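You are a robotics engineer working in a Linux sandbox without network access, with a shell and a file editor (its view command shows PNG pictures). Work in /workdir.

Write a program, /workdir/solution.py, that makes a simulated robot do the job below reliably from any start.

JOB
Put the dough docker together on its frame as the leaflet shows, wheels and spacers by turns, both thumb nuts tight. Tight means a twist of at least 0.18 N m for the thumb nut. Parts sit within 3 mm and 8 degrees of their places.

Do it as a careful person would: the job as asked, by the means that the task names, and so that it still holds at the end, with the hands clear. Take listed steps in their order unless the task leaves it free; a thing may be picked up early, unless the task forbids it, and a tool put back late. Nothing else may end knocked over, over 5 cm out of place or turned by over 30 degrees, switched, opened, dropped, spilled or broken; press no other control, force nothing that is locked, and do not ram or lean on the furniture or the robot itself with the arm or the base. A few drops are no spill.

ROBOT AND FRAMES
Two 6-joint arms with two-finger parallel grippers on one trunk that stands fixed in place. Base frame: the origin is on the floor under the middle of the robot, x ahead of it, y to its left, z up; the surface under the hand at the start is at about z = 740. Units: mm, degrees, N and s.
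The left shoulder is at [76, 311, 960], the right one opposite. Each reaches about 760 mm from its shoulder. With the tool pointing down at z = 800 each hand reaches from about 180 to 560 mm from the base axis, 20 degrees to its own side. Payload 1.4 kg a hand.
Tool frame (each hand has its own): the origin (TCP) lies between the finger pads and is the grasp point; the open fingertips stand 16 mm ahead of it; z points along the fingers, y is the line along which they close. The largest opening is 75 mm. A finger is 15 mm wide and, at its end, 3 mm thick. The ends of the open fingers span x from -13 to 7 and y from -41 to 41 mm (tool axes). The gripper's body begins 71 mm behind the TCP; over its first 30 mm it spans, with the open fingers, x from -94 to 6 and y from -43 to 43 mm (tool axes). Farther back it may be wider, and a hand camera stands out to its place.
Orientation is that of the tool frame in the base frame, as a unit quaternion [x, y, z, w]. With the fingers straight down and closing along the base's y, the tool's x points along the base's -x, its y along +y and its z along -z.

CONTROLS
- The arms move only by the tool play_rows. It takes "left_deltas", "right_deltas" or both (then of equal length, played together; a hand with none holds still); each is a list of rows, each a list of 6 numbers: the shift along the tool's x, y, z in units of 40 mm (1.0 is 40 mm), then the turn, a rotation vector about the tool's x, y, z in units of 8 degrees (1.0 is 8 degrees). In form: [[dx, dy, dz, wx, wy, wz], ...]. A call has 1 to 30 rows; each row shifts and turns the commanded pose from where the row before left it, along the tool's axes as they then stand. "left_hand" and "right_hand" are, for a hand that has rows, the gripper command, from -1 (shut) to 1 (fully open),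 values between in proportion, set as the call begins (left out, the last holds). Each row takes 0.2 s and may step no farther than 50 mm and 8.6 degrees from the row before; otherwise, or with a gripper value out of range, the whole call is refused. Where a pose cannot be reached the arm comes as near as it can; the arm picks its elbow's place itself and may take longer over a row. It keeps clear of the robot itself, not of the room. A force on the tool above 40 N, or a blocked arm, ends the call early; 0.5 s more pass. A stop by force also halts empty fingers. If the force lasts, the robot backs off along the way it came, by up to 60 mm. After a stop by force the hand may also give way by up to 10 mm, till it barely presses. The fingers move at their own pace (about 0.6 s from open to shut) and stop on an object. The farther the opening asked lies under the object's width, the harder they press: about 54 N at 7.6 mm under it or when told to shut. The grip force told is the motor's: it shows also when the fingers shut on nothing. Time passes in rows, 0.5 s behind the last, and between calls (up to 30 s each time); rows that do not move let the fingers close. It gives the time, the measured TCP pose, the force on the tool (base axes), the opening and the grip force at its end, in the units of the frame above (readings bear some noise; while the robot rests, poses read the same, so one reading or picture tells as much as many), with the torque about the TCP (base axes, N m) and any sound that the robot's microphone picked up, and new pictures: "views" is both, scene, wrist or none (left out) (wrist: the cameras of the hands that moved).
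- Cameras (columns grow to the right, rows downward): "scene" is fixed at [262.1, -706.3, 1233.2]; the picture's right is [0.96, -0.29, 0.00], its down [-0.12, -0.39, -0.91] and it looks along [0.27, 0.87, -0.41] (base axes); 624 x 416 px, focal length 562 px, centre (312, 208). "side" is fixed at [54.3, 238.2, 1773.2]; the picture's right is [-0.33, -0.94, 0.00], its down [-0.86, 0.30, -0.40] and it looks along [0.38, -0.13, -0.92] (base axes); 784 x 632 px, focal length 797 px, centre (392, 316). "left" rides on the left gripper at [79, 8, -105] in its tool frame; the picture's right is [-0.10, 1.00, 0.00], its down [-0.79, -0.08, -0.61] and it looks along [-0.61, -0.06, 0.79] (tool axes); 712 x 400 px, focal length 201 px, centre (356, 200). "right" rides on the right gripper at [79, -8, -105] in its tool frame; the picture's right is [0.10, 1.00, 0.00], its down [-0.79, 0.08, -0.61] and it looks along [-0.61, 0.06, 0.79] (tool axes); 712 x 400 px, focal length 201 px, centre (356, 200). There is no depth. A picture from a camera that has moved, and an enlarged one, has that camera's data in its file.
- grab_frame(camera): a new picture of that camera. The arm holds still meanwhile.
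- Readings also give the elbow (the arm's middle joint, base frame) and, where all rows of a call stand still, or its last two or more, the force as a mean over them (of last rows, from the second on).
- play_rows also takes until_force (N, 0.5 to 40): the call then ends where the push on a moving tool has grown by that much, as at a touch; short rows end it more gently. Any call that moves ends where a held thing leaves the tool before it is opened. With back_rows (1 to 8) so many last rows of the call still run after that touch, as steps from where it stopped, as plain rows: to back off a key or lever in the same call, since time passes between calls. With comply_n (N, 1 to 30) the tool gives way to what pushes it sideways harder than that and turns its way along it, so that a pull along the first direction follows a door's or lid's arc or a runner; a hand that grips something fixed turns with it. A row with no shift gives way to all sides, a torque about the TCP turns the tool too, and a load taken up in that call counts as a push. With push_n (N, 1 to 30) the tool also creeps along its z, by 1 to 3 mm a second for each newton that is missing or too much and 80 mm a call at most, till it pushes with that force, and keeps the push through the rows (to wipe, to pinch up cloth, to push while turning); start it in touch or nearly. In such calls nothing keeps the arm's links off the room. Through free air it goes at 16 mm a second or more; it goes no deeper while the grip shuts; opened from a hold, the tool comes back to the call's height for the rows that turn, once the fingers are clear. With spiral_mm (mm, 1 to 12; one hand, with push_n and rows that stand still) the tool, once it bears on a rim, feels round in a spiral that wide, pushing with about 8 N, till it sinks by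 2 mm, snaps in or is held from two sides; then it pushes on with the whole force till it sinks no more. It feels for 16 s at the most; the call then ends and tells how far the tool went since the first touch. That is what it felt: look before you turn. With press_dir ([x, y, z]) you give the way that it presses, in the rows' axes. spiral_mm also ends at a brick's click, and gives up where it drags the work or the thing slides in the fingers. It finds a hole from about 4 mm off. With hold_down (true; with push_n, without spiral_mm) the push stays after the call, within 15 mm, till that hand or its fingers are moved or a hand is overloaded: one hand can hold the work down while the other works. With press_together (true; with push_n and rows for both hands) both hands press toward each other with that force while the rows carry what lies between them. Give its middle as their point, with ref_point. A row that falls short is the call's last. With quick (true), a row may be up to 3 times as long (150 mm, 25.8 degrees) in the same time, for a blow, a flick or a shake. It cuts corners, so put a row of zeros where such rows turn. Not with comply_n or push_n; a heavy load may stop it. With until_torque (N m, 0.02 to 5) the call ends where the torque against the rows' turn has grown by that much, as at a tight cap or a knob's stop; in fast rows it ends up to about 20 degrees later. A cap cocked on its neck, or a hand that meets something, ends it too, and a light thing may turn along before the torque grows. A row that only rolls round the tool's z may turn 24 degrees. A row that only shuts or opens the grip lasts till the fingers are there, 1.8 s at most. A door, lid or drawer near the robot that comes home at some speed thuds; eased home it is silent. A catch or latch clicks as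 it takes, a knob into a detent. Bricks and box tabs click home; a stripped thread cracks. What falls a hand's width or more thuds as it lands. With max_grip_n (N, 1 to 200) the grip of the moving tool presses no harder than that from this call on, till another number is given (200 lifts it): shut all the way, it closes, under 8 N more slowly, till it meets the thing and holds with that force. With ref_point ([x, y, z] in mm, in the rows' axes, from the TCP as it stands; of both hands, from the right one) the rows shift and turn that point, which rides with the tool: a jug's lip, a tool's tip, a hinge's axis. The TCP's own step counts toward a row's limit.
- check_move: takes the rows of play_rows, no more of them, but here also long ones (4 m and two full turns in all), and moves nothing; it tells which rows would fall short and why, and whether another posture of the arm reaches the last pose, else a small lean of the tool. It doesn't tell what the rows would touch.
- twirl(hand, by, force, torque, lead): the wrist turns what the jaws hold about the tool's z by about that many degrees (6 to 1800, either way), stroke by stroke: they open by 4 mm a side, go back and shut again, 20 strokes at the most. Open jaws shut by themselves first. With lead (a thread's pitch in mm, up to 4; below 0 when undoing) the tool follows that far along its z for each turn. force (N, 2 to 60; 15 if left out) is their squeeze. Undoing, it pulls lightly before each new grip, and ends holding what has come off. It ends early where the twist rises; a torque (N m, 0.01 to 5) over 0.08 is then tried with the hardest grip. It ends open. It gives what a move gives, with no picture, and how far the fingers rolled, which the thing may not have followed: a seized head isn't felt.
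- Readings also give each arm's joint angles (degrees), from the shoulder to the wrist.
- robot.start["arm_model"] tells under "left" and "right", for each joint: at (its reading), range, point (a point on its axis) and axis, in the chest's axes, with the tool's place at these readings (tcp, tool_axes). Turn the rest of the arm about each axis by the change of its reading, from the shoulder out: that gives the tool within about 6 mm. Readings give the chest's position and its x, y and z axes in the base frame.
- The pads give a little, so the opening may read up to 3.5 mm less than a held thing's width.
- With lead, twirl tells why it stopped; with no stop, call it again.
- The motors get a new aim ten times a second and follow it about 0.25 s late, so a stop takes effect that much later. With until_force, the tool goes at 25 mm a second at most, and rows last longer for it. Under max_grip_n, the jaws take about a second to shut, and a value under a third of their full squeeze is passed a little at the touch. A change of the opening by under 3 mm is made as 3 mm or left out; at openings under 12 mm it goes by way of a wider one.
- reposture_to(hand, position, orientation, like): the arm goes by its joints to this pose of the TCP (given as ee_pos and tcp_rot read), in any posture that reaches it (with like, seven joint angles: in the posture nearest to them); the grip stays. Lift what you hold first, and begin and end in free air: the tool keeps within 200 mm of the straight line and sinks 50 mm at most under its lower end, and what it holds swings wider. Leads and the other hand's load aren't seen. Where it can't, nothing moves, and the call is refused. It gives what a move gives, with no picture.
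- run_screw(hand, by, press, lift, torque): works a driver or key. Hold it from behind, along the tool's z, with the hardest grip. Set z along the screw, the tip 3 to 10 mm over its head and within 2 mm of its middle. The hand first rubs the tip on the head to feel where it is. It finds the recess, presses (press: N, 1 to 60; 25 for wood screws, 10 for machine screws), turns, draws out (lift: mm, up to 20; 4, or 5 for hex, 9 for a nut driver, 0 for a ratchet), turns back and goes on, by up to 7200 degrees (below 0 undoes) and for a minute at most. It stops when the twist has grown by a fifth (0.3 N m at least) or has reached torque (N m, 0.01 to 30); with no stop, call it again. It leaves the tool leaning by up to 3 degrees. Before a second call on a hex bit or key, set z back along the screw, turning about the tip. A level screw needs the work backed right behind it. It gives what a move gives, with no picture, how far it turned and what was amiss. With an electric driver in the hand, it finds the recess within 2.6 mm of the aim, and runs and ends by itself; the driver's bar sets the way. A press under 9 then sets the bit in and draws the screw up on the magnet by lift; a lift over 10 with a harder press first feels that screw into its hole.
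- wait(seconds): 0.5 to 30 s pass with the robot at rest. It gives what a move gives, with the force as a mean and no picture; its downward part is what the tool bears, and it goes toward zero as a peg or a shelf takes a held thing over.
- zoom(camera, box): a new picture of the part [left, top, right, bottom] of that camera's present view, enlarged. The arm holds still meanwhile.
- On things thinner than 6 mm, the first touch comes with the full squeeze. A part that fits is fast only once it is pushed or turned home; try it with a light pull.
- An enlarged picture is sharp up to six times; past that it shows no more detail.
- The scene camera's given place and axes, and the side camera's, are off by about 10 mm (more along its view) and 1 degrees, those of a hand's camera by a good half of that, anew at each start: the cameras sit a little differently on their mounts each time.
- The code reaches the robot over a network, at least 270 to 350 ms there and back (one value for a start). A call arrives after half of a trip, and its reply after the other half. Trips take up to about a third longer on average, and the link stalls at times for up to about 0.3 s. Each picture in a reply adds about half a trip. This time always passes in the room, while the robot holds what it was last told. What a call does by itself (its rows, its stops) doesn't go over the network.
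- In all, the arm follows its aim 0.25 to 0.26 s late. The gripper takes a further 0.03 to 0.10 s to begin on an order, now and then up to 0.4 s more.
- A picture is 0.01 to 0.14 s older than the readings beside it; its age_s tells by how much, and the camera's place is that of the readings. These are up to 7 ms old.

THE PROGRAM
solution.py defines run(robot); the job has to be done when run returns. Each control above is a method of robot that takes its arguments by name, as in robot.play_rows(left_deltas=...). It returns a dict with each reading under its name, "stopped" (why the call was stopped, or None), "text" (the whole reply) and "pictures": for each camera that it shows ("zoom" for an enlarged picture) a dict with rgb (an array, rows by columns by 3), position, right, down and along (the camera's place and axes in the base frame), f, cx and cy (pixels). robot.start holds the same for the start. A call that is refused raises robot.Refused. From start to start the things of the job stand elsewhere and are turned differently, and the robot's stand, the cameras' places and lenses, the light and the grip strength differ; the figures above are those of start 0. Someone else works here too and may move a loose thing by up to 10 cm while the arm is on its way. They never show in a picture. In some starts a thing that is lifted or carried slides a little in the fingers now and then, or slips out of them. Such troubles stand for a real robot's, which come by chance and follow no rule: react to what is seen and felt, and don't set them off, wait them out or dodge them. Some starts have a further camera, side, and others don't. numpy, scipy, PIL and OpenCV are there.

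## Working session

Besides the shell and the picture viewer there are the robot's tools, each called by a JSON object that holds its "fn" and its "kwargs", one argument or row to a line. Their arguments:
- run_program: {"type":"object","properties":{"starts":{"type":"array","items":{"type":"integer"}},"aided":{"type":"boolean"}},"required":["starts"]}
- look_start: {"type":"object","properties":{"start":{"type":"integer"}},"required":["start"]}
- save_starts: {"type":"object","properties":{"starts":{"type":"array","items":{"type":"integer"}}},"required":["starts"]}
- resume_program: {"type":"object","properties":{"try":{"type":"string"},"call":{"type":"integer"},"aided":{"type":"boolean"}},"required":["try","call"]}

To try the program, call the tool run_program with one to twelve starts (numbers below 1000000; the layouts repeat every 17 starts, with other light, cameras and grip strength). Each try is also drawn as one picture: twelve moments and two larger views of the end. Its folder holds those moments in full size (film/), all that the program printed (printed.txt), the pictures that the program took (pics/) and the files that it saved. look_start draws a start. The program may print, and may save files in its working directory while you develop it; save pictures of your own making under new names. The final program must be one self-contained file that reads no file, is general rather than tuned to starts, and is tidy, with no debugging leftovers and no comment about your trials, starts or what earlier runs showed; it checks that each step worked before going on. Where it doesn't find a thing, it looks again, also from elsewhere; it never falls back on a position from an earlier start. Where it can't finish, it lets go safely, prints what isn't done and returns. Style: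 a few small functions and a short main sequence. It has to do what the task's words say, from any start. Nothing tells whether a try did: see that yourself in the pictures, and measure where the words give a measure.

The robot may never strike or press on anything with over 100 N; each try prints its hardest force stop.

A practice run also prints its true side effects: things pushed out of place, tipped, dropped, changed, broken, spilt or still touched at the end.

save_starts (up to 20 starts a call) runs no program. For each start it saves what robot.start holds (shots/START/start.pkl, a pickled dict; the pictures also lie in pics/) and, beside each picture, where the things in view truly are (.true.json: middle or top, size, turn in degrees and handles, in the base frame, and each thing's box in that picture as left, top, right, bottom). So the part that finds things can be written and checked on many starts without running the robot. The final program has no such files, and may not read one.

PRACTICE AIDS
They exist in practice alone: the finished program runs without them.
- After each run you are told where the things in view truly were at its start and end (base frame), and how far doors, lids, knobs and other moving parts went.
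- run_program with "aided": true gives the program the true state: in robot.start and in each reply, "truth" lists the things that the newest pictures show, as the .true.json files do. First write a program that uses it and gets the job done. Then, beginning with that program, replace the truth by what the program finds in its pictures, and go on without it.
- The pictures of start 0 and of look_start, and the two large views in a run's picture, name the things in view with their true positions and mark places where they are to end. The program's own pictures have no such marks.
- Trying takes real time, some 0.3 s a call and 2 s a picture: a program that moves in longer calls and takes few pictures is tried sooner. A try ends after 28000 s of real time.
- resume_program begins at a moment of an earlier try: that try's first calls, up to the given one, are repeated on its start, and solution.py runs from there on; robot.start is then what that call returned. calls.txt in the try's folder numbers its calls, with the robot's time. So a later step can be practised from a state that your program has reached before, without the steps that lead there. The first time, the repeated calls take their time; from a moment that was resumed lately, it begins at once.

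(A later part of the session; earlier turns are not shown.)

```bash
cd /workdir; cat src/d_arm.py src/e_calib.py src/f_kinds.py
```

```text
# ---------------------------------------------------------------- an arm

JOINTS = [0, 1, 3, 4, 5, 6]
ELBOW_LEAST = 29 * DEG      # the arm is all but straight there
CROSSING = 892.0            # the height above which the hands cross the bench
FRICTION = np.array([0.14, 0.36, 0.16, 0.14, 0.15, 0.16]) * DEG      # how far each joint trails its aim


# Sections of a finger from its tip to its root: place along z, far edge, thickness.
FINGER = [(13.5, -8, 3.2), (-14, -31, 7.6), (-25, -41, 12), (-35, -54, 16.4), (-65, -94, 30)]


def hand_blocks(opening):
    """The fingers and the gripper's body in the tool's axes, as blocks of eight corners."""
    blocks = [corners(pose(p=[-44, 0, -86]), [50, 43, 17]), corners(pose(p=[-44, 0, -170]), [28, 28, 67])]
    for s in (-1, 1):
        cuts = [[(x, s * (opening / 2 + y), z) for x in (far, 5.3) for y in (0, thick)] for z, far, thick in FINGER]
        blocks += [a + b for a, b in zip(cuts, cuts[1:])]
    return np.array(blocks)


@cache
def hand_points(opening):
    """Points all over the hand and its camera, with the margin that each is to keep from things."""
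    blocks = hand_blocks(opening)
    camera = [corners(pose(p=[79, 0, -105]), [13, 21, 13]), corners(pose(p=[25, 0, -112]), [40, 8, 6])]
    points = np.vstack([skin(blocks[0], 12), skin(blocks[1], 22)] + [skin(b, 9) for b in [*blocks[2:], *camera]])
    points = points[np.unique(np.round(points / (5, 3, 5)), axis=0, return_index=True)[1]]
    return points, np.interp(points[:, 2], [-70, -20, 5], [2.5, 0.5, -1.5])


def in_plane(v, out):
    """Vectors in an arm's upright plane, as complex numbers: height + outwards * i."""
    return v[..., 2] + 1j * (v * out).sum(-1)


class Arm:
    """One arm with its camera. Poses are true ones: the readings corrected by the calibration."""

    def __init__(self, robot, side):
        self.robot, self.side = robot, side
        start, model = robot.start, robot.start['arm_model'][side]
        chest = pose(np.array(start['chest axes']).T, start['chest position'])
        self.zero = np.array(model['at'])[JOINTS] * DEG
        self.limits = np.array(model['range'])[JOINTS].T * DEG
        self.points = apply(chest, np.array(model['point'])[JOINTS])
        self.axes = unit(np.array(model['axis'])[JOINTS] @ chest[:3, :3].T)
        self.home = chest @ pose(Rotation.from_matrix(np.array(model['tool_axes']).T).as_matrix(), model['tcp'])
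        self.base, self.out = self.points[0] * [1, 1, 0], np.cross(self.axes[1], Z)
        wrist = self.points[4] + (self.points[5] - self.points[4]) @ self.axes[4] * self.axes[4]
        bends = in_plane(np.vstack([self.points[1:4], wrist]) - self.base, self.out)
        self.wrist, self.shoulder, self.links = at(inv(self.home), wrist), bends[0], np.diff(bends)
        self.offsets, self.lead, self.sag = np.zeros((3, 6))
        self.take(start)
        self.target, self.aim = self.angles(self.read_pose), self.read_pose
        self.lens = Picture(start['pictures'][side])
        self.mount = self.nominal_mount = inv(self.read_pose) @ self.lens.read_pose

    def take(self, reply):
        self.read_pose = pose(Rotation.from_quat(reply[self.side + '_tcp_rot']).as_matrix(),
                              reply[self.side + '_ee_pos'])
        self.opening, self.reply = reply[self.side + '_grip_width'], reply

    # kinematics

    def forward(self, q):
        """The tool's pose at these joint angles."""
        T, turns = np.eye(4), rot((q - self.zero)[..., None] * self.axes)
        for k, point in enumerate(self.points):
            T = T @ pose(turns[..., k, :, :], point - turns[..., k, :, :] @ point)
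        return T @ self.home

    def stretch(self, goal):
        """For tool poses: the way outwards, the last link's direction, and the span of upper arm and forearm."""
        wrist = at(goal, self.wrist) - self.base
        out = unit(wrist * [1, 1, 0])
        way = np.exp(1j * np.angle(in_plane(goal[..., :3, 2], out)))
        return out, way, in_plane(wrist, out) - abs(self.links[2]) * way - self.shoulder

    @property
    def longest(self):
        return abs(self.links[0] + self.links[1] * np.exp(1j * (ELBOW_LEAST + self.offsets[2] - self.zero[2])))

    def slack(self, goal):
        """How much farther than these true poses the arm could reach."""
        return self.longest - abs(self.stretch(goal)[2])

    def angles(self, goal, longest=np.inf):
        """The joint angles for tool poses, or for the nearest ones with a span no longer than this."""
        out, way, span = self.stretch(goal)
        upper, fore, _ = abs(self.links)
        span = span * np.minimum(1, longest / abs(span))
        cos = (upper ** 2 + abs(span) ** 2 - fore ** 2) / (2 * upper * abs(span))
        elbow = upper * span / abs(span) * np.exp(-1j * np.arccos(np.clip(cos, -1, 1)))
        pitches = np.angle(np.stack([elbow, span - elbow, way], -1) / self.links)
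        swivel = (bearing(out) - bearing(self.out))[..., None] * self.axes[0, 2]
        arm = rot(swivel * self.axes[0]) @ rot(pitches[..., 2:] * self.axes[1])
        rest = np.swapaxes(arm, -1, -2) @ goal[..., :3, :3] @ self.home[:3, :3].T
        yaw = angle_about(self.axes[4], self.axes[5], rest @ self.axes[5])
        roll = angle_about(self.axes[5], self.axes[4] @ rest, self.axes[4])
        turns = np.concatenate([swivel, np.diff(pitches, prepend=0), np.stack([yaw, roll], -1)], -1)
        middle = self.limits.mean(0)
        return middle + wrap(self.zero + turns - middle)

    def room(self, goal):
        """How far the joints stay from their limits at these true poses; below zero is out of reach."""
        q = self.angles(goal) - self.offsets
        joints = np.minimum(q - self.limits[0], self.limits[1] - q).min(-1)
        return np.minimum(joints, (2.5 + self.slack(goal) / 2) * DEG)

    def azimuth(self, point):
        return bearing(point - self.base)

    @property
    def pose(self):
        return self.forward(self.angles(self.read_pose) + self.offsets)

    @property
    def goal(self):
        return self.forward(self.target + self.offsets)

    @property
    def miss(self):
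        return (self.pose - self.goal)[:3, 3]

    # motion

    def command(self, rows, opening=None, **options):
        if opening is not None:
            options[self.side + '_hand'] = float(np.clip(opening / 37.5 - 1, -1, 1))
        self.take(self.robot.play_rows(**{self.side + '_deltas': np.round(rows, 6).tolist()}, **options))
        stopped = self.reply['stopped'] or 'out of reach' in self.reply['text'] and 'out of reach'
        if stopped:
            self.target, self.aim = self.angles(self.read_pose), self.read_pose
            if 'until_torque' not in options:
                raise Trouble(f'the {self.side} arm was stopped: {stopped}')
        return not stopped

    def play(self, path, free=True, **options):
        """Goes through these true poses, a row each, aiming off for friction and sag; tells whether all ran.

        After a free move, what it fell short by is taken into the sag.
        """
        aims, angles = [self.aim], self.angles(np.asarray(path), self.longest) - self.offsets
        for q in np.clip(angles, self.limits[0] + 2 * DEG, self.limits[1] - 2 * DEG):
            self.lead = np.clip(self.lead + 3 * (q - self.target), -FRICTION, FRICTION)
            self.target, T = q, self.forward(q + self.lead)
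            aims += list(between(aims[-1], pose(rot(self.sag[3:]) @ T[:3, :3], T[:3, 3] + self.sag[:3]), 48, 8.4))
        aims, self.aim = np.array(aims), aims[-1]
        rows = twist(inv(aims[:-1]) @ aims[1:]) / np.repeat([40, 8 * DEG], 3)
        JOINTLOG(self, self.angles(aims), free)
        if not all(self.command(rows[first:first + 30], **options) for first in range(0, len(rows), 30)):
            return False
        JOINTLOG(self)
        if free:
            short = np.r_[-self.miss, rotvec(self.goal[:3, :3] @ self.pose[:3, :3].T)]
            most = np.repeat([6, DEG], 3)
            self.sag += np.clip(0.2 * norm(self.miss), 0.3, 0.8) * np.clip(short, -most, most)
            self.sag = np.clip(self.sag, -2 * most, 2 * most)
        return True

    def move(self, *goals, mm=30, deg=6, **options):
        """Goes straight through the goals, in rows of about that size."""
        path = [self.goal]
        for goal in goals:
            path += list(between(path[-1], goal, mm, deg))
        return self.play(path[1:], **options)

    def settle(self, within=1.0, tries=4):
        """Makes up for what is left of the way."""
        for _ in range(tries):
            if norm(self.miss) > within:
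                self.move(self.goal)

    def arc(self, start, goal):
        """Poses along the straight line of the joint angles."""
        a, b = self.angles(np.array([start, goal]), self.longest)
        return self.forward(np.linspace(a, b, int(2 + abs(b - a).max() / (15 * DEG))))

    def swing(self, goal, **options):
        return self.move(*self.arc(self.goal, goal)[1:], mm=38, deg=7, **options)

    def raised(self, T, by):
        """This much higher, and as much nearer to the robot as the arm's reach demands."""
        T = shifted(T, max(by, 0) * Z)
        for _ in range(50):
            if self.slack(T) > 0:
                break
            T = shifted(T, 4 * unit((self.base - T[:3, 3]) * [1, 1, 0]))
        return T

    def travel(self, goal, load=np.zeros((1, 3)), opening=None):
        """Goes up, across above the frame's studs and down to the goal; load is points that ride along."""
        points = np.vstack([hand_points(75)[0], load])

        def clear(T):
            return self.raised(T, CROSSING - apply(T, points)[:, 2].min())

        start = self.goal
        if norm((goal - start)[:2, 3]) < 12 and norm(twist(inv(start) @ goal)[3:]) < 6 * DEG:
            marks = []
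        else:
            marks = [self.raised(start, min(40, (clear(start) - start)[2, 3]))]
            marks += [clear(T) for T in self.arc(clear(start), clear(goal))]
        self.move(*marks, goal, mm=36, deg=7, opening=opening)

    def grip(self, opening, rows=3, **options):
        self.command(np.zeros((rows, 6)), opening, **options)

    # seeing

    @property
    def camera(self):
        return self.pose @ self.mount

    def look(self, points=None, with_hand=False):
        """A picture, enlarged on these points, with the camera's true pose; it waits for the arm to rest."""
        box = np.r_[0, 0, self.lens.size]
        if points is not None:
            pixels = np.clip(self.lens.project(apply(inv(self.camera), points)), 0, self.lens.size)
            size = self.lens.size * np.clip((np.ptp(pixels, axis=0) / self.lens.size).max(), 1 / 6, 1)
            corner = np.clip((pixels.min(0) + pixels.max(0) - size) / 2, 0, self.lens.size - size)
            box = np.r_[corner, corner + size]
        for _ in range(4):
            picture = Picture(self.robot.zoom(camera=self.side, box=box.tolist())['pictures']['zoom'])
            before, self.read_pose = self.read_pose, picture.read_pose @ inv(self.nominal_mount)
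            if norm(before[:3, 3] - self.read_pose[:3, 3]) < 1:
                break
        picture.joints, picture.pose = self.angles(self.read_pose), self.camera
        for piece in [] if with_hand else hand_blocks(self.opening):
            picture.hide(apply(inv(self.mount), piece))
        return picture


# ---------------------------------------------------------------- calibration

# Views of the nest: towards it and sideways (mm), height above it, heading and tilt (degrees).
CALIBRATION_VIEWS = [(-130, 0, 200, 0, 20), (-140, 90, 150, -35, 22), (-150, 0, 80, 0, 18), (-190, 0, 130, 0, 42),
                     (-140, -90, 150, 35, 22), (-80, -40, 170, 0, 24), (-130, 40, 120, 10, 35)]


def sight_nest(arm, nest, doubt):
    """A picture with the nest's pose in it, or None; doubt is how far off it may look (radians)."""
    picture = arm.look(corners(shifted(nest, 10 * Z), np.array([45, 75, 25]) + 150 * doubt))
    T = slide(nest_outline, picture, inv(picture.pose) @ nest, picture.f * doubt)
    for reaches in ((20, 14, 9, 5), (9, 5, 3, 3)):
        T, share, information = fit(nest_outline, picture, T, [30, 30, 30, 0.2, 0.2, 0.2], reaches)
    return (arm, picture, T, information) if share > 0.6 else None


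def sight_fingers(arm):
    """The tool's pose in the camera, from the outline of the open fingers; or None."""
    picture = arm.look(apply(arm.pose, [(x, y, z) for y in (-62, 62) for x, z in ((25, 20), (-25, -25))]), True)
    outline, nominal, fits = finger_outline(arm.opening), inv(arm.nominal_mount), []
    for depth in (0, -6, 6, -12, 12):
        T = shifted(nominal, depth * Z)
        T[:3, 3] = slide(lambda eye: outline, picture, T, 0.1 * picture.f)[:3, 3]
        fits.append(fit(lambda eye: outline, picture, T, np.repeat([8, 0.008], 3), (20, 14, 9, 5, 3, 3)))
    T, share, _ = max(fits, key=lambda result: result[1])
    DBG('fingers', [round(f[1], 2) for f in fits], twist(inv(arm.nominal_mount) @ inv(T))[:3])
    return T if share > 0.7 else None


def adjust(arms, nest, sightings, fingers):
    """Finds the joint offsets, the cameras' mounts and the nest's place that agree best with all views."""
    slack = np.diag(np.repeat([0.7, 0.15 * DEG], 3) ** 2)
    scales = [np.linalg.cholesky(inv(inv(information) + slack)).T for *_, information in sightings]

    def unpack(x):
        place = shifted(nest @ pose(rot(x[2] * Z)), [x[0], x[1], 0])
        return place, {arm: (part[:6], arm.nominal_mount @ untwist(part[6:]))
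                       for arm, part in zip(arms, x[3:].reshape(-1, 12))}

    def misfit(x):
        place, own = unpack(x)
        views = [scale @ twist(inv(arm.forward(picture.joints + own[arm][0]) @ own[arm][1] @ T) @ place)
                 for (arm, picture, T, _), scale in zip(sightings, scales)]
        tips = [twist(inv(T) @ inv(own[arm][1])) / np.repeat([0.15, 0.01], 3) for arm, T in fingers]
        return np.concatenate(views + tips + [x / spread])

    spread = np.r_[50, 50, 0.1, np.tile(np.repeat([0.02, 0.04, 5, 0.01], [1, 5, 3, 3]), len(arms))]
    result = least_squares(misfit, 0 * spread, x_scale=spread, loss='soft_l1', f_scale=2, max_nfev=15)
    place, own = unpack(result.x)
    for arm in arms:
        arm.offsets, arm.mount = own[arm]
    DBG('calib', result.x[:3], [np.degrees(a.offsets) for a in arms], 'rms', result.fun[:6 * len(sightings)].std())
    return place


def calibrate(arms, nest):
    """Looks at the nest from several sides with each arm; returns its exact place."""
    sightings, fingers = [], []
    for arm in arms:
        azimuth = arm.azimuth(nest[:3, 3])
        own = []
        for ahead, aside, up, heading, tilt in CALIBRATION_VIEWS:
            spot = nest[:3, 3] + rot(azimuth * Z) @ [ahead, aside, up]
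            arm.swing(pointing(spot, azimuth + heading * DEG, tilt * DEG), opening=75)
            if arm not in dict(fingers) and (T := sight_fingers(arm)) is not None:
                fingers.append((arm, T))
            if sighting := sight_nest(arm, nest, 0.05 if own else 0.17):
                own.append(sighting)
                if len(own) == 1:
                    nest = adjust(arms, nest, sightings + own, fingers)
        if len(own) < 4 or arm not in dict(fingers):
            raise Trouble(f'the {arm.side} arm could not be calibrated')
        sightings += own
        nest = adjust(arms, nest, sightings, fingers)
        park(arm)
    return nest


def park(arm):
    azimuth = np.sign(arm.base[1]) * 12 * DEG
    arm.travel(pointing(arm.base + rot(azimuth * Z) @ [230, 0, 990], azimuth, 10 * DEG))


# ---------------------------------------------------------------- the kinds of things

PAD = np.array([-1.5, 0, 7])        # the middle of the fingers' pads, in the tool's axes
TILTS = (-28, -15, 0, 15, 25, 32, 38, 43, 47, 51)
ALL_ROUND = range(0, 360, 45)


@dataclass(eq=False)
class Kind:
    name: str
    count: int
    outline: object
    colour: tuple               # how much lighter, browner and greener than the table it is
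    patch: float                # the radius of a patch of this colour
    solids: list
    guesses: np.ndarray         # ways in which it may be found lying at the origin
    turn: tuple                 # how far it may be turned from these, about its own axes
    spins: np.ndarray = None    # turns about its own axes that leave it the same
    holds: np.ndarray = None    # poses of the tool in its own axes
    rests: np.ndarray = None    # ways in which it may be set down at the origin
    play: np.ndarray = None     # ways in which it may have turned in its seat
    width: float = 0            # between the fingers
    mouth: float = 0            # the height of its hole's lower end
    squeeze: float = 25

    def __post_init__(self):
        self.hull = np.vstack([solid.points() for solid in self.solids])
        self.radius, self.opening = norm(self.hull, axis=1).max(), self.width + 9


@dataclass(eq=False)
class Thing:
    kind: Kind
    pose: np.ndarray
    loose: bool = True

    @property
    def place(self):
        return self.pose[:3, 3]

    @property
    def solids(self):
        return [solid.placed(self.pose) for solid in self.kind.solids]

    @property
    def hull(self):
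        return apply(self.pose, self.kind.hull)


def pinches(place, headings, tilts=TILTS):
    """Poses of the tool with a pad on either side of a place, the pads' lowest corners at its height."""
    heading, tilt = (a.ravel() * DEG for a in np.meshgrid(headings, tilts))
    pads = place + np.outer(6.5 * (abs(np.sin(tilt)) + np.cos(tilt)), Z)
    return pointing(pads, heading, tilt) @ pose(p=-PAD)


def lying(height, yaws=(0,), roll=0):
    """Poses at this height over the origin, rolled about x and then turned about z (degrees)."""
    return pose(rot(np.outer(yaws, DEG * Z)) @ rot(roll * DEG * X), height * Z)


NEST = Kind(
    'frame', 1, nest_outline, (0.2, 0.45, 0), 60, guesses=lying(NEST_HEIGHT, (0, -12, 12)), turn=(0.1, 0.1, 0.2),
    solids=[block(-9.5 * Z, (40, 71, 9.5)), block(-17 * Z, (12, 95, 2)),
            block((0, ROD_Y, 54), (4, 54)), block((0, POST_Y, 54), (4, 4, 54))])
BOARD = Kind(
    'board', 1, board_outline, (0.1, 0.5, 0), 100, guesses=lying(10, (0, -12, 12, -24, 24)), turn=(0.002, 0.002, 0.2),
    solids=[block(-5 * Z, (95, 100, 5)), block((58, -16, 16), (13, 6, 17)), block((55, 70, 9), (4, 4, 9)),
            block((-50, 26, 4), (21, 4, 5)), block((-50, 74, 4), (21, 4, 5))])
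LEAFLET = Kind(
    'leaflet', 1, leaflet_outline, (0.5, 0, 0), 100, guesses=lying(0, (0, -6, 6)), turn=(0.003, 0.01, 0.1),
    solids=[block((1, 0, 149), (2, 210, 148)).placed(LEANING), block((150, 0, 20), (110, 210, 20))])
WHEEL = Kind(
    'wheel', 4, wheel_outline, (0.65, 0, 0), 20, [Solid((17, 6)), Solid((27.5, 2.5))],
    guesses=lying(6, (0, 12, 24)), turn=(0.05, 0.05, 0.3),
    spins=spins(10), holds=pinches(0.5 * Z, (0, -8, 8)), rests=lying(6, (0, 18)), play=spins(30)[:3],
    width=34, mouth=-6)
SPACER = Kind(
    'spacer', 3, spacer_outline, (-0.55, -0.1, 0.45), 10, [Solid((9.5, 6))],
    guesses=np.vstack([lying(6), lying(9.5, range(0, 180, 30), 90)]), turn=(0.08, 0.08, 0.1), spins=spins(24),
    holds=pinches(-4.5 * Z, [0]), rests=np.vstack([lying(6), lying(9.5, ALL_ROUND, 25)]), play=spins(1),
    width=19, mouth=-6)
NUT = Kind(
    'thumb nut', 2, nut_outline, (-1.1, 0, 0), 14, [Solid((14, 5.5)), block(-7.5 * Z, (8, 2))],
    guesses=np.vstack([lying(9.5, (0, 15, 30)), lying(14, ALL_ROUND, 50), lying(14, ALL_ROUND, 90),
                       lying(5.5, (0, 22), 180)]), turn=(0.2, 0.2, 0.3),
    spins=spins(8), holds=pinches(-6.5 * Z, (0, 15, 30)), play=spins(24)[:3], width=28, mouth=-9.5,
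    rests=np.vstack([lying(9.5), lying(12, ALL_ROUND[::2], 24), lying(14, ALL_ROUND[::2], 90)]))
PLATE = Kind(
    'side plate', 1, plate_outline, (0.35, 0, 0), 20, [Solid((13, 39, 2.5))],
    guesses=lying(21.5, (0, -15, 15, -30, 30, -50, 50, -70, 70, 90)), turn=(0.03, 0.03, 0.2),
    spins=spins(2), holds=np.vstack([pinches(z * Z, [90], TILTS[2:]) for z in (-7, -2)]),
    rests=lying(2.5, range(0, 180, 30)), play=spins(120, X)[[0, 1, -1]], width=26, mouth=-2.5, squeeze=40)
HANDLE = Kind(
    'handle', 1, handle_outline, (-0.55, -0.1, 0.5), 26,
    [Solid((9.1, 9.1, 44.5)), Solid((11.3, 55), pose(rot(90 * DEG * Y), 64 * X))],
    guesses=lying(14, range(0, 360, 20), 90) @ pose(p=-35 * X), turn=(0.1, 0.2, 0.1), spins=spins(2, X),
    holds=inv(lying(0, roll=90)) @ np.vstack([
        pinches((62, 0, -8.5), (0, 180), (0, 8, 16, -8, -16, -28, 25, 33, 40, 47)), pinches((0, -27, -7), (-90, 90))]),
    rests=lying(11.3, range(0, 360, 30), 90) @ pose(p=-45 * X), play=spins(1),
    width=22.6, mouth=-44.5, squeeze=45)
PARTS = [HANDLE, WHEEL, SPACER, NUT, PLATE]
ROUND = [WHEEL, SPACER, NUT]

# The leaflet's steps: each part and its seat in the nest's axes.
STEPS = [((WHEEL, SPACER)[k % 2], pose(p=(0, ROD_Y, 9 + 12 * k))) for k in range(7)] + [
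    (HANDLE, pose(rot(-90 * DEG * Z), (0, POST_Y, 44.5))), (PLATE, pose(p=91 * Z)),
    (NUT, pose(p=(0, ROD_Y, 102.5))), (NUT, pose(p=(0, POST_Y, 102.5)))]
```

```bash
cd /workdir; cat src/g_see.py src/h_plan.py src/dev.py
```

```text
# ---------------------------------------------------------------- finding and measuring things

# Views of the bench: azimuth towards the arm's own side (degrees), reach and height (mm), tilt (degrees).
SURVEY_VIEWS = [(-25, 250, 1040, 22), (-12, 430, 1000, 24), (-12, 230, 1030, 0), (14, 330, 1020, 20),
                (-38, 430, 1000, 18), (-20, 480, 1040, 5)]


def view_bench(arm, view):
    azimuth, reach, height, tilt = view
    azimuth *= np.sign(arm.base[1]) * DEG
    arm.travel(pointing(arm.base + rot(azimuth * Z) @ [reach, 0, height], azimuth, tilt * DEG), opening=75)
    return arm.look()


def patches(picture, kind, low, high):
    """Places on the table between two corners that stand out in the kind's colour, the clearest first."""
    step = 3.0
    grid = np.stack(np.meshgrid(*(np.arange(a, b, step) for a, b in zip(low, high)), [TABLE + 12]), -1)[:, :, 0]
    pixels = picture.project(apply(inv(picture.pose), grid))
    seen, colours = picture.shows(pixels), np.log(picture.sample(pixels) + 8) @ np.transpose([LIGHT, WOOD, GREEN])
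    table = np.median(colours[seen & (colours[..., 1] <= np.median(colours[seen, 1]))], 0)
    likeness = np.exp(-np.square((colours - table - kind.colour) / (0.55, 0.27, 0.25)).sum(-1))

    def mean(radius):
        total, weight = (ndimage.gaussian_filter(a * seen, radius / step) for a in (likeness, 1.0))
        return total / (weight + 0.05)

    score = (mean(0.55 * kind.patch) - mean(1.5 * kind.patch)) * seen
    peaks = (score == ndimage.maximum_filter(score, int(2.5 * kind.patch / step))) & (score > 0.1)
    return list(grid[peaks][np.argsort(-score[peaks])] - 12 * Z)


def match(picture, outline, guess, doubt, turn, screens=()):
    """Fits an outline that may lie this far from the guess (mm, radians), behind these solids.

    Returns its pose and the share of it that was found.
    """
    screens = [solid.placed(inv(guess)) for solid in screens if solid.distance(guess[:3, 3]) < 150]

    def model(eye):
        return clear_of(screens, outline(eye), eye, (-90, 0))

    T = inv(picture.pose) @ guess
    if len(model(inv(T)[:3, 3])) < 12:
        return guess, 0.0
    T[:3, 3] = slide(model, picture, T, picture.f * doubt / norm(T[:3, 3]))[:3, 3]
    sigma = np.r_[np.full(3, 0.6 * doubt), np.broadcast_to(turn, 3)]
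    T, _, _ = fit(model, picture, T, sigma, (14, 9, 6))
    T, share, _ = fit(model, picture, T, sigma, (5, 3, 3))
    return picture.pose @ T, share


def identify(picture, kind, spot, doubt, screens=(), last=None):
    """The pose of a thing that lies near a spot as it last did or in one of its usual ways; or None."""
    best, most = None, 0.7 if kind is PLATE else 0.58
    for guess in [last] * (last is not None) + list(shifted(kind.guesses, spot)):
        T, share = match(picture, kind.outline, guess, doubt, kind.turn, screens)
        if share > most + 0.02 and -25 < apply(T, kind.hull)[:, 2].min() - TABLE < 45:
            best, most = T, share
        if most > 0.82:
            break
    if best is not None and kind in (WHEEL, SPACER, PLATE) and best[2, 2] < -0.3:
        best = best @ spins(2, X)[1]
    DBG('  identify', kind.name, spot[:2], most, None if best is None else best[:3, 3])
    SHOW(picture, best, kind.outline, 'id_' + kind.name[:5])
    return best


def close_up(arm, kind, T, doubt):
    return arm.look(np.vstack([apply(shifted(T, d), kind.hull) for d in corners(np.eye(4), (doubt + 3,) * 3)]))


def measure(arm, kind, T, doubt=4, screens=(), turns=spins(1)):
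    """The pose of a thing that is close to where it is expected, in one of these turns."""
    picture = close_up(arm, kind, T, doubt)
    fits = [match(picture, lambda eye: toneless(kind.outline(eye)), guess, doubt, (0.04, 0.04, 0.06), screens)
            for guess in T @ turns]
    seen, share = max(fits, key=lambda result: result[1])
    DBG('  measure', kind.name, share, (seen - T)[:3, 3], np.degrees(twist(inv(T) @ seen)[3:]))
    SHOW(picture, seen, kind.outline, 'm_' + kind.name[:5])
    if share < 0.58:
        raise Trouble(f'the {kind.name} is not where it should be')
    return seen


def find_nest(arms):
    for view in SURVEY_VIEWS:
        for arm in arms:
            for spot in patches(view_bench(arm, view), NEST, (250, -350), (750, 350))[:3]:
                picture = arm.look(corners(pose(p=spot), (90, 130, 40)))
                if (T := identify(picture, NEST, spot, 50)) is not None:
                    return pose(rot(bearing(T[:3, 0]) * Z), [*T[:2, 3], TABLE + NEST_HEIGHT])
            park(arm)
    raise Trouble('the frame was not found')


class Bench:
    """What is known of the things on the table."""

    def __init__(self, arms, nest):
        self.arms, self.nest, self.things = arms, nest, [Thing(NEST, nest, loose=False)]
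        self.low, self.high = (225, nest[1, 3] - 295), nest[:2, 3] + (280, 510)
        self.bounds = [block(at(nest, (0, -710, 0)), (600, 400, 12)), block(at(nest, (0, 710, 0)), (600, 200, 600)),
                       block((0, 0, 500), (186, 700, 358))]       # the next job's tray, the wall, the robot
        self.busy = self.load = None        # the arm at work, and what it holds
        self.failed = []                    # poses of the tool that did no good

    def of(self, kind):
        return [thing for thing in self.things if thing.kind is kind]

    def loose(self, kind):
        return [thing for thing in self.of(kind) if thing.loose]

    def solids(self, but=None):
        return self.bounds + [solid for thing in self.things if thing is not but for solid in thing.solids]

    def screens(self, but=None):
        """The solids that may stand in the way of a view."""
        return [solid for thing in self.things if thing is not but and thing.kind is not BOARD
                for solid in thing.solids]

    def use(self, arm):
        """Gets the other arm out of the way."""
        if self.busy not in (None, arm):
            park(self.busy)
        self.busy = arm

    def grounded(self, kind, T, way=Z, most=7):
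        """The pose moved along the way, by the small error that would leave a thing in the air or in the table."""
        hull = apply(T, kind.hull)
        board = [solid for thing in self.of(BOARD) for solid in thing.solids if kind in PARTS]
        gap = min(hull[:, 2].min() - TABLE, clearance(board, hull))
        return shifted(T, -np.clip(gap, -most, most) * way / way[2])

    def candidates(self, picture, kind):
        """Where a thing of this kind may lie, and how far from there."""
        if kind is LEAFLET:
            return [(at(self.nest, (200, 0, -NEST_HEIGHT)), 110)]
        for thing in self.things:
            for solid in thing.solids * (thing.kind is not BOARD):
                picture.hide(apply(inv(picture.pose), solid.points()))
        spots = patches(picture, kind, self.low, self.high)[:kind.count - len(self.of(kind)) + 2]
        return [(spot, 6 + 0.4 * kind.radius) for spot in spots]

    def survey(self, kinds):
        """Looks from one place after another until all things of these kinds are known."""
        for arm, view in [(arm, view) for half in (SURVEY_VIEWS[:3], SURVEY_VIEWS[3:]) for arm in self.arms
                          for view in half]:
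            missing = [kind for kind in kinds if len(self.of(kind)) < kind.count]
            if not missing:
                return
            self.use(arm)
            picture = view_bench(arm, view)
            DBG('view', arm.side, view, [k.name for k in missing])
            for kind in missing:
                for spot, doubt in self.candidates(picture, kind):
                    if len(self.of(kind)) < kind.count:
                        self.inspect(arm, kind, spot, doubt)

    def inspect(self, arm, kind, spot, doubt):
        picture = arm.look(corners(pose(p=spot + 10 * Z), np.array([1, 1, 0.4]) * (kind.radius + doubt)))
        T = identify(picture, kind, spot, doubt, self.screens())
        if T is not None and all(norm(T[:3, 3] - thing.place) > 15 for thing in self.of(kind)):
            T = self.grounded(kind, T, (picture.pose - T)[:3, 3], 15)
            self.things.append(Thing(kind, T, loose=kind in PARTS))

    def revise(self, arm, thing):
        """Looks anew at a thing and its close neighbours, and returns its pose as this arm sees it."""
        picture = close_up(arm, thing.kind, thing.pose, 22)
        seen = identify(picture, thing.kind, thing.place * [1, 1, 0] + TABLE * Z, 22, self.screens(thing), thing.pose)
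        if seen is None:
            self.things.remove(thing)
            raise Trouble(f'a {thing.kind.name} is no longer where it was')
        thing.pose = self.grounded(thing.kind, seen)
        for other in self.things:
            if other is not thing and (other.loose or other.kind is BOARD) and clearance(other.solids, thing.hull) < 30:
                T, share = match(close_up(arm, other.kind, other.pose, 14), other.kind.outline, other.pose, 14,
                                 np.minimum(other.kind.turn, 0.04), self.screens(other))
                DBG('  neighbour', other.kind.name, share, (T - other.pose)[:3, 3])
                if share > 0.5:
                    other.pose = self.grounded(other.kind, T)
        return seen


# ---------------------------------------------------------------- choosing an arm and a hold

DETOUR = 2.5        # what it costs to set a part down on the way and take it anew


@dataclass
class Plan:
    cost: float
    thing: Thing
    arm: Arm
    spin: np.ndarray
    hold: np.ndarray
    rest: np.ndarray        # where the part is set down on the way, or None


def hand_costs(bench, arm, thing, tools, rise=20):
    """How awkward each of these poses of the tool is, and this far above it; infinite where it can't be had."""
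    room = np.minimum(arm.room(tools), arm.room(shifted(tools, rise * Z)) + 1.5 * DEG)
    fits = (room > 2 * DEG) & (at(tools, arm.wrist)[..., 1] * np.sign(arm.base[1]) > -140)
    points, margins = hand_points(thing.kind.opening)
    costs = np.full(room.shape, np.inf)
    for index in np.array_split(np.argwhere(fits), 1 + fits.sum() // 40):
        index = tuple(index.T)
        clouds = apply(tools[index], points)
        near = [solid for solid in bench.solids(thing) if (solid.distance(tools[index][:, :3, 3]) < 260).any()]
        gap = np.minimum(clearance(near, clouds, margins), (clouds[..., 2] - TABLE - margins).min(-1))
        costs[index] = np.where(gap > 0, 8 * DEG / room[index] + 4 / (gap + 0.5), np.inf)
    return costs


def hold_costs(bench, thing, poses):
    """For each arm, pose of the thing on the table, spin and hold."""
    tools = (poses[:, None] @ thing.kind.spins)[:, :, None] @ thing.kind.holds
    return np.array([hand_costs(bench, arm, thing, tools) for arm in bench.arms])


def seat_options(bench, kind, seat, step=12):
    """The part's seat in all the turns that will do, and how far the studs' tips lie above its mouth there."""
    turns = spins(360 // step) if kind in ROUND else kind.spins
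    return bench.nest @ seat @ turns, STUD_TOP - seat[2, 3] - kind.mouth


def seat_costs(bench, thing, seat):
    """For each arm and hold. The camera has to see the part's mouth over the stud."""
    kind = thing.kind
    seats, depth = seat_options(bench, kind, seat, 24)
    gap = max(3, depth - 50) if kind in ROUND else 3
    tools = shifted(seats, gap * Z)[:, None] @ kind.holds
    costs = 2 * np.array([hand_costs(bench, arm, thing, tools, depth - gap + 10).min(0) for arm in bench.arms])
    if kind is HANDLE:
        return np.where((kind.holds[:, 0, 0] < -0.9) & (abs(kind.holds[:, 2, 1]) > 0.9), costs, np.inf)
    tilt = np.arcsin(-kind.holds[:, 2, 0]) / DEG
    return costs + np.square((tilt - 36) / 15) + (kind is PLATE) * (kind.holds[:, 2, 3] > 8)


def open_spots(bench, thing, count=4):
    """Places on the table, well apart, with the most room round them."""
    grid = np.array([(x, y, TABLE) for x in range(300, 471, 20) for y in bench.nest[1, 3] + np.arange(-200, 421, 20)])
    room, spots = np.minimum(clearance(bench.solids(thing), grid[:, None] + 6 * Z), 110), []
    room -= abs(grid[:, 0] - 380) / 10 + abs(grid[:, 1]) / 20
    for _ in range(count):
        spots.append(grid[np.argmax(room)])
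        room[norm(grid - spots[-1], axis=1) < 100] = -np.inf
    return np.array(spots)


def detours(bench, thing, seating):
    """For each arm and hold: what it costs to get on by way of the table, and where to set the part down."""
    kind = thing.kind
    rests = (pose(p=open_spots(bench, thing))[:, None] @ kind.rests).reshape(-1, 4, 4)
    room = clearance(bench.solids(thing), apply(rests, kind.hull))
    rests, room = rests[room > 8], room[room > 8]
    lies = np.array([pose(p=[*T[:2, 3], TABLE - kind.mouth]) if 0.7 < T[2, 2] < 0.99 else T for T in rests])
    put = hold_costs(bench, thing, shifted(rests, 2 * Z)).min(2)
    take, onward = hold_costs(bench, thing, lies).min(2), seating
    for _ in range(2):
        ways = put + ((take + onward[:, None]).min((0, 2)) + DETOUR + 12 / room + (lies != rests).any((1, 2)))[:, None]
        onward = np.minimum(seating, ways.min(1))
    return ways.min(1), rests[ways.argmin(1)]


def plan(bench, thing, seat, aside=False):
    """The best way to take a part, to its seat or, with aside or if that is better, to a rest on the table."""
    kind = thing.kind
    taking = hold_costs(bench, thing, thing.pose[None])[:, 0]
    for tool in bench.failed:
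        tools = thing.pose @ kind.spins[:, None] @ kind.holds
        taking += 3 * (norm(twist(inv(tool) @ tools) / np.repeat([25, 20 * DEG], 3), axis=-1) < 1)
    if clearance(bench.solids(thing), thing.hull + 9 * Z) < -2:
        taking += np.inf
    seating = seat_costs(bench, thing, seat)
    onward, rests = seating + (np.inf if aside else 0), None
    if np.isfinite(taking.min()) and (taking + onward[:, None]).min() > taking.min() + seating.min() + DETOUR + 2:
        by_table, rests = detours(bench, thing, seating)
        direct, onward = onward <= by_table, np.minimum(onward, by_table)
    costs = taking + onward[:, None]
    a, s, h = np.unravel_index(np.argmin(costs), costs.shape)
    rest = None if rests is None or direct[a, h] else rests[a, h]
    return Plan(costs[a, s, h], thing, bench.arms[a], kind.spins[s], kind.holds[h], rest)


import pickle,time
from PIL import Image
np.set_printoptions(precision=2,suppress=True,linewidth=200)
def DBG(*a):
    with open('log.txt','a') as f: print(*[('%.2f'%x if isinstance(x,(float,np.floating)) else x) for x in a],file=f)
def truth(robot,word,reply=None):
    return [t for t in (reply or robot.start)['truth'] if word in t['name']]
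def fixed_zoom(robot,cam,c,half,name=None):
    p=Picture(robot.start['pictures'][cam]);u=p.project(apply(inv(p.read_pose),corners(pose(p=c),half)))
    size=p.size*np.clip((np.ptp(u,axis=0)/p.size).max(),1/6,1);k=np.clip((u.min(0)+u.max(0)-size)/2,0,p.size-size)
    r=robot.zoom(camera=cam,box=np.r_[k,k+size].tolist())
    if name:Image.fromarray(r['pictures']['zoom']['rgb']).save(name+'.png')
    return r
def draw(pic,T,model,scale=1,im=None,col=(255,0,255)):
    if im is None: im=cv2.resize(pic.rgb.astype(np.uint8),None,fx=scale,fy=scale,interpolation=cv2.INTER_CUBIC)
    u,n=contour(pic,T,model(inv(T)[:3,3]))
    for p in u[pic.shows(u)]:cv2.circle(im,tuple(np.round(((p+.5)*scale-.5)*16).astype(int)),10,col,-1,cv2.LINE_AA,4)
    return im
def save(pic,name): Image.fromarray(pic if isinstance(pic,np.ndarray) else pic.rgb.astype(np.uint8)).save(name+'.png')
def keep(pic): 
    d=dict(pic.__dict__);d['rgb']=pic.rgb.astype(np.uint8);return d
def revive(d):
    p=Picture.__new__(Picture);p.__dict__.update(d);p.rgb=d['rgb'].astype(np.float32);p.__dict__.setdefault('free',np.pad(np.ones(p.size[::-1]-8,np.uint8),4));return p
def dump_state(arms,nest,name='state.pkl'):
    pickle.dump(dict(nest=nest,arms={a.side:{k:(keep(v) if k=='lens' else v) for k,v in a.__dict__.items() if k not in('robot','reply')} for a in arms}),open(name,'wb'))


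class Spy:
    """counts calls, keeps the last truth"""
    def __init__(s,r,n=0): s.r=r;s.start=r.start;s.Refused=r.Refused;s.last=r.start;s.n=n;s.t=0
    def __getattr__(s,k):
        def f(**kw):
            x=getattr(s.r,k)(**kw);s.n+=1;s.t=x.get('time',s.t)
            if x.get('truth'):s.last=x
            if x.get('stopped'):DBG('  STOPPED',k,x['stopped'])
            for l in x['text'].split('\n'):
                if 'sound' in l.lower() or 'heard' in l.lower() or 'out of reach' in l:DBG('  SOUND',l)
            return x
        return f
def CHECKPOINT(bench,name):
    r=bench.arms[0].robot
    d=dict(n=r.n,nest=bench.nest,busy=bench.busy and bench.busy.side,things=[(t.kind.name,t.pose,t.loose) for t in bench.things],
           arms={a.side:{k:(keep(v) if k=='lens' else v) for k,v in a.__dict__.items() if k not in('robot','reply')} for a in bench.arms})
    pickle.dump(d,open(f'cp_{name}.pkl','wb'));DBG('CHECKPOINT',name,'call',r.n,'time',r.t)
def RESTORE(path,robot=None):
    d=pickle.load(open(path,'rb'));arms=[];robot=robot and Spy(robot,d['n'])
    for side,v in d['arms'].items():
        a=Arm.__new__(Arm);a.__dict__.update(v);a.lens=revive(a.lens);a.robot=robot;arms.append(a)
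        if a.aim.shape==(6,):
            A,B=a.forward(a.aim),a.forward(a.aim-a.sag);a.aim=A;a.sag=np.r_[(A-B)[:3,3],rotvec(A[:3,:3]@B[:3,:3].T)]
        a.limits[0,2]=2*DEG
        if robot and side+'_ee_pos' in robot.start:a.take(robot.start)
    b=Bench(arms,d['nest']);K={k.name:k for k in [NEST,BOARD,LEAFLET]+PARTS}
    b.things=[Thing(K[n],T,l) for n,T,l in d['things']];b.busy=next((a for a in arms if a.side==d['busy']),None)
    return b
def SHOW(picture,T,outline,name):
    SHOW.n=getattr(SHOW,'n',0)+1
    im=draw(picture,inv(picture.pose)@T,outline) if T is not None else picture.rgb.astype(np.uint8)
    Image.fromarray(im[::-1,::-1].copy()).save(f'v{SHOW.n:03d}_{name.strip()}.jpg',quality=88)


def describe(b,p):
    if not np.isfinite(p.cost):return '%s@%d,%d INF'%(p.thing.kind.name[:2],*p.thing.place[:2])
    G=p.thing.pose@p.spin@p.hold
    return '%s@%d,%d %s c%.1f t%d h%d%s'%(p.thing.kind.name[:2],*p.thing.place[:2],p.arm.side[0],p.cost,np.degrees(np.arcsin(-G[2,0])),np.degrees(wrap(bearing(np.cross(G[:3,1],Z))-p.arm.azimuth(G[:3,3]))),'' if p.rest is None else ' ->%d,%d y%d T%d'%(*p.rest[:2,3],np.degrees(bearing(p.rest[:3,0])),np.degrees(np.arccos(p.rest[2,2]))))
def TRUE_ERROR(d):
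    try:
        r=d.arm.robot;word=d.kind.name.split()[-1];p=(d.bench.load or d.thing).pose[:3,3]
        n=min(truth(r,word,r.last),key=lambda t:norm(np.array(t['centre'])-p));f=truth(r,'frame',r.last)[0]
        return 'true',(np.array(n['centre'])-np.array(f['centre'])).tolist(),'tilts',n['tilt'],f['tilt'],'yaws',n['yaw'],f['yaw']
    except Exception as x:return ''


def JOINTLOG(arm,aims=None,free=None):
    import sys
    if aims is not None:
        f=sys._getframe(2);names=[]
        while f and len(names)<4:names.append(f.f_code.co_name);f=f.f_back
        JOINTLOG.row=dict(side=arm.side,aims=np.array(aims),free=free,target=arm.target.copy(),sag=arm.sag.copy(),lead=arm.lead.copy(),before=arm.angles(arm.read_pose),who=names)
    else:
        with open('joints.pkl','ab') as f:pickle.dump(dict(JOINTLOG.row,read=arm.angles(arm.read_pose),miss=arm.miss,ft=arm.reply[arm.side+'_ft_force'],tq=arm.reply[arm.side+'_wrist_torque'],n=getattr(arm.robot,'n',0)),f)




def PROBE(w,twist):
    if twist>.09 and 'truth' in w.arm.robot.start:
        w.arm.look(corners(pose(p=w.thing.place),(30,30,20)));DBG('    probe',twist,w.depth,TRUE_ERROR(w))
```

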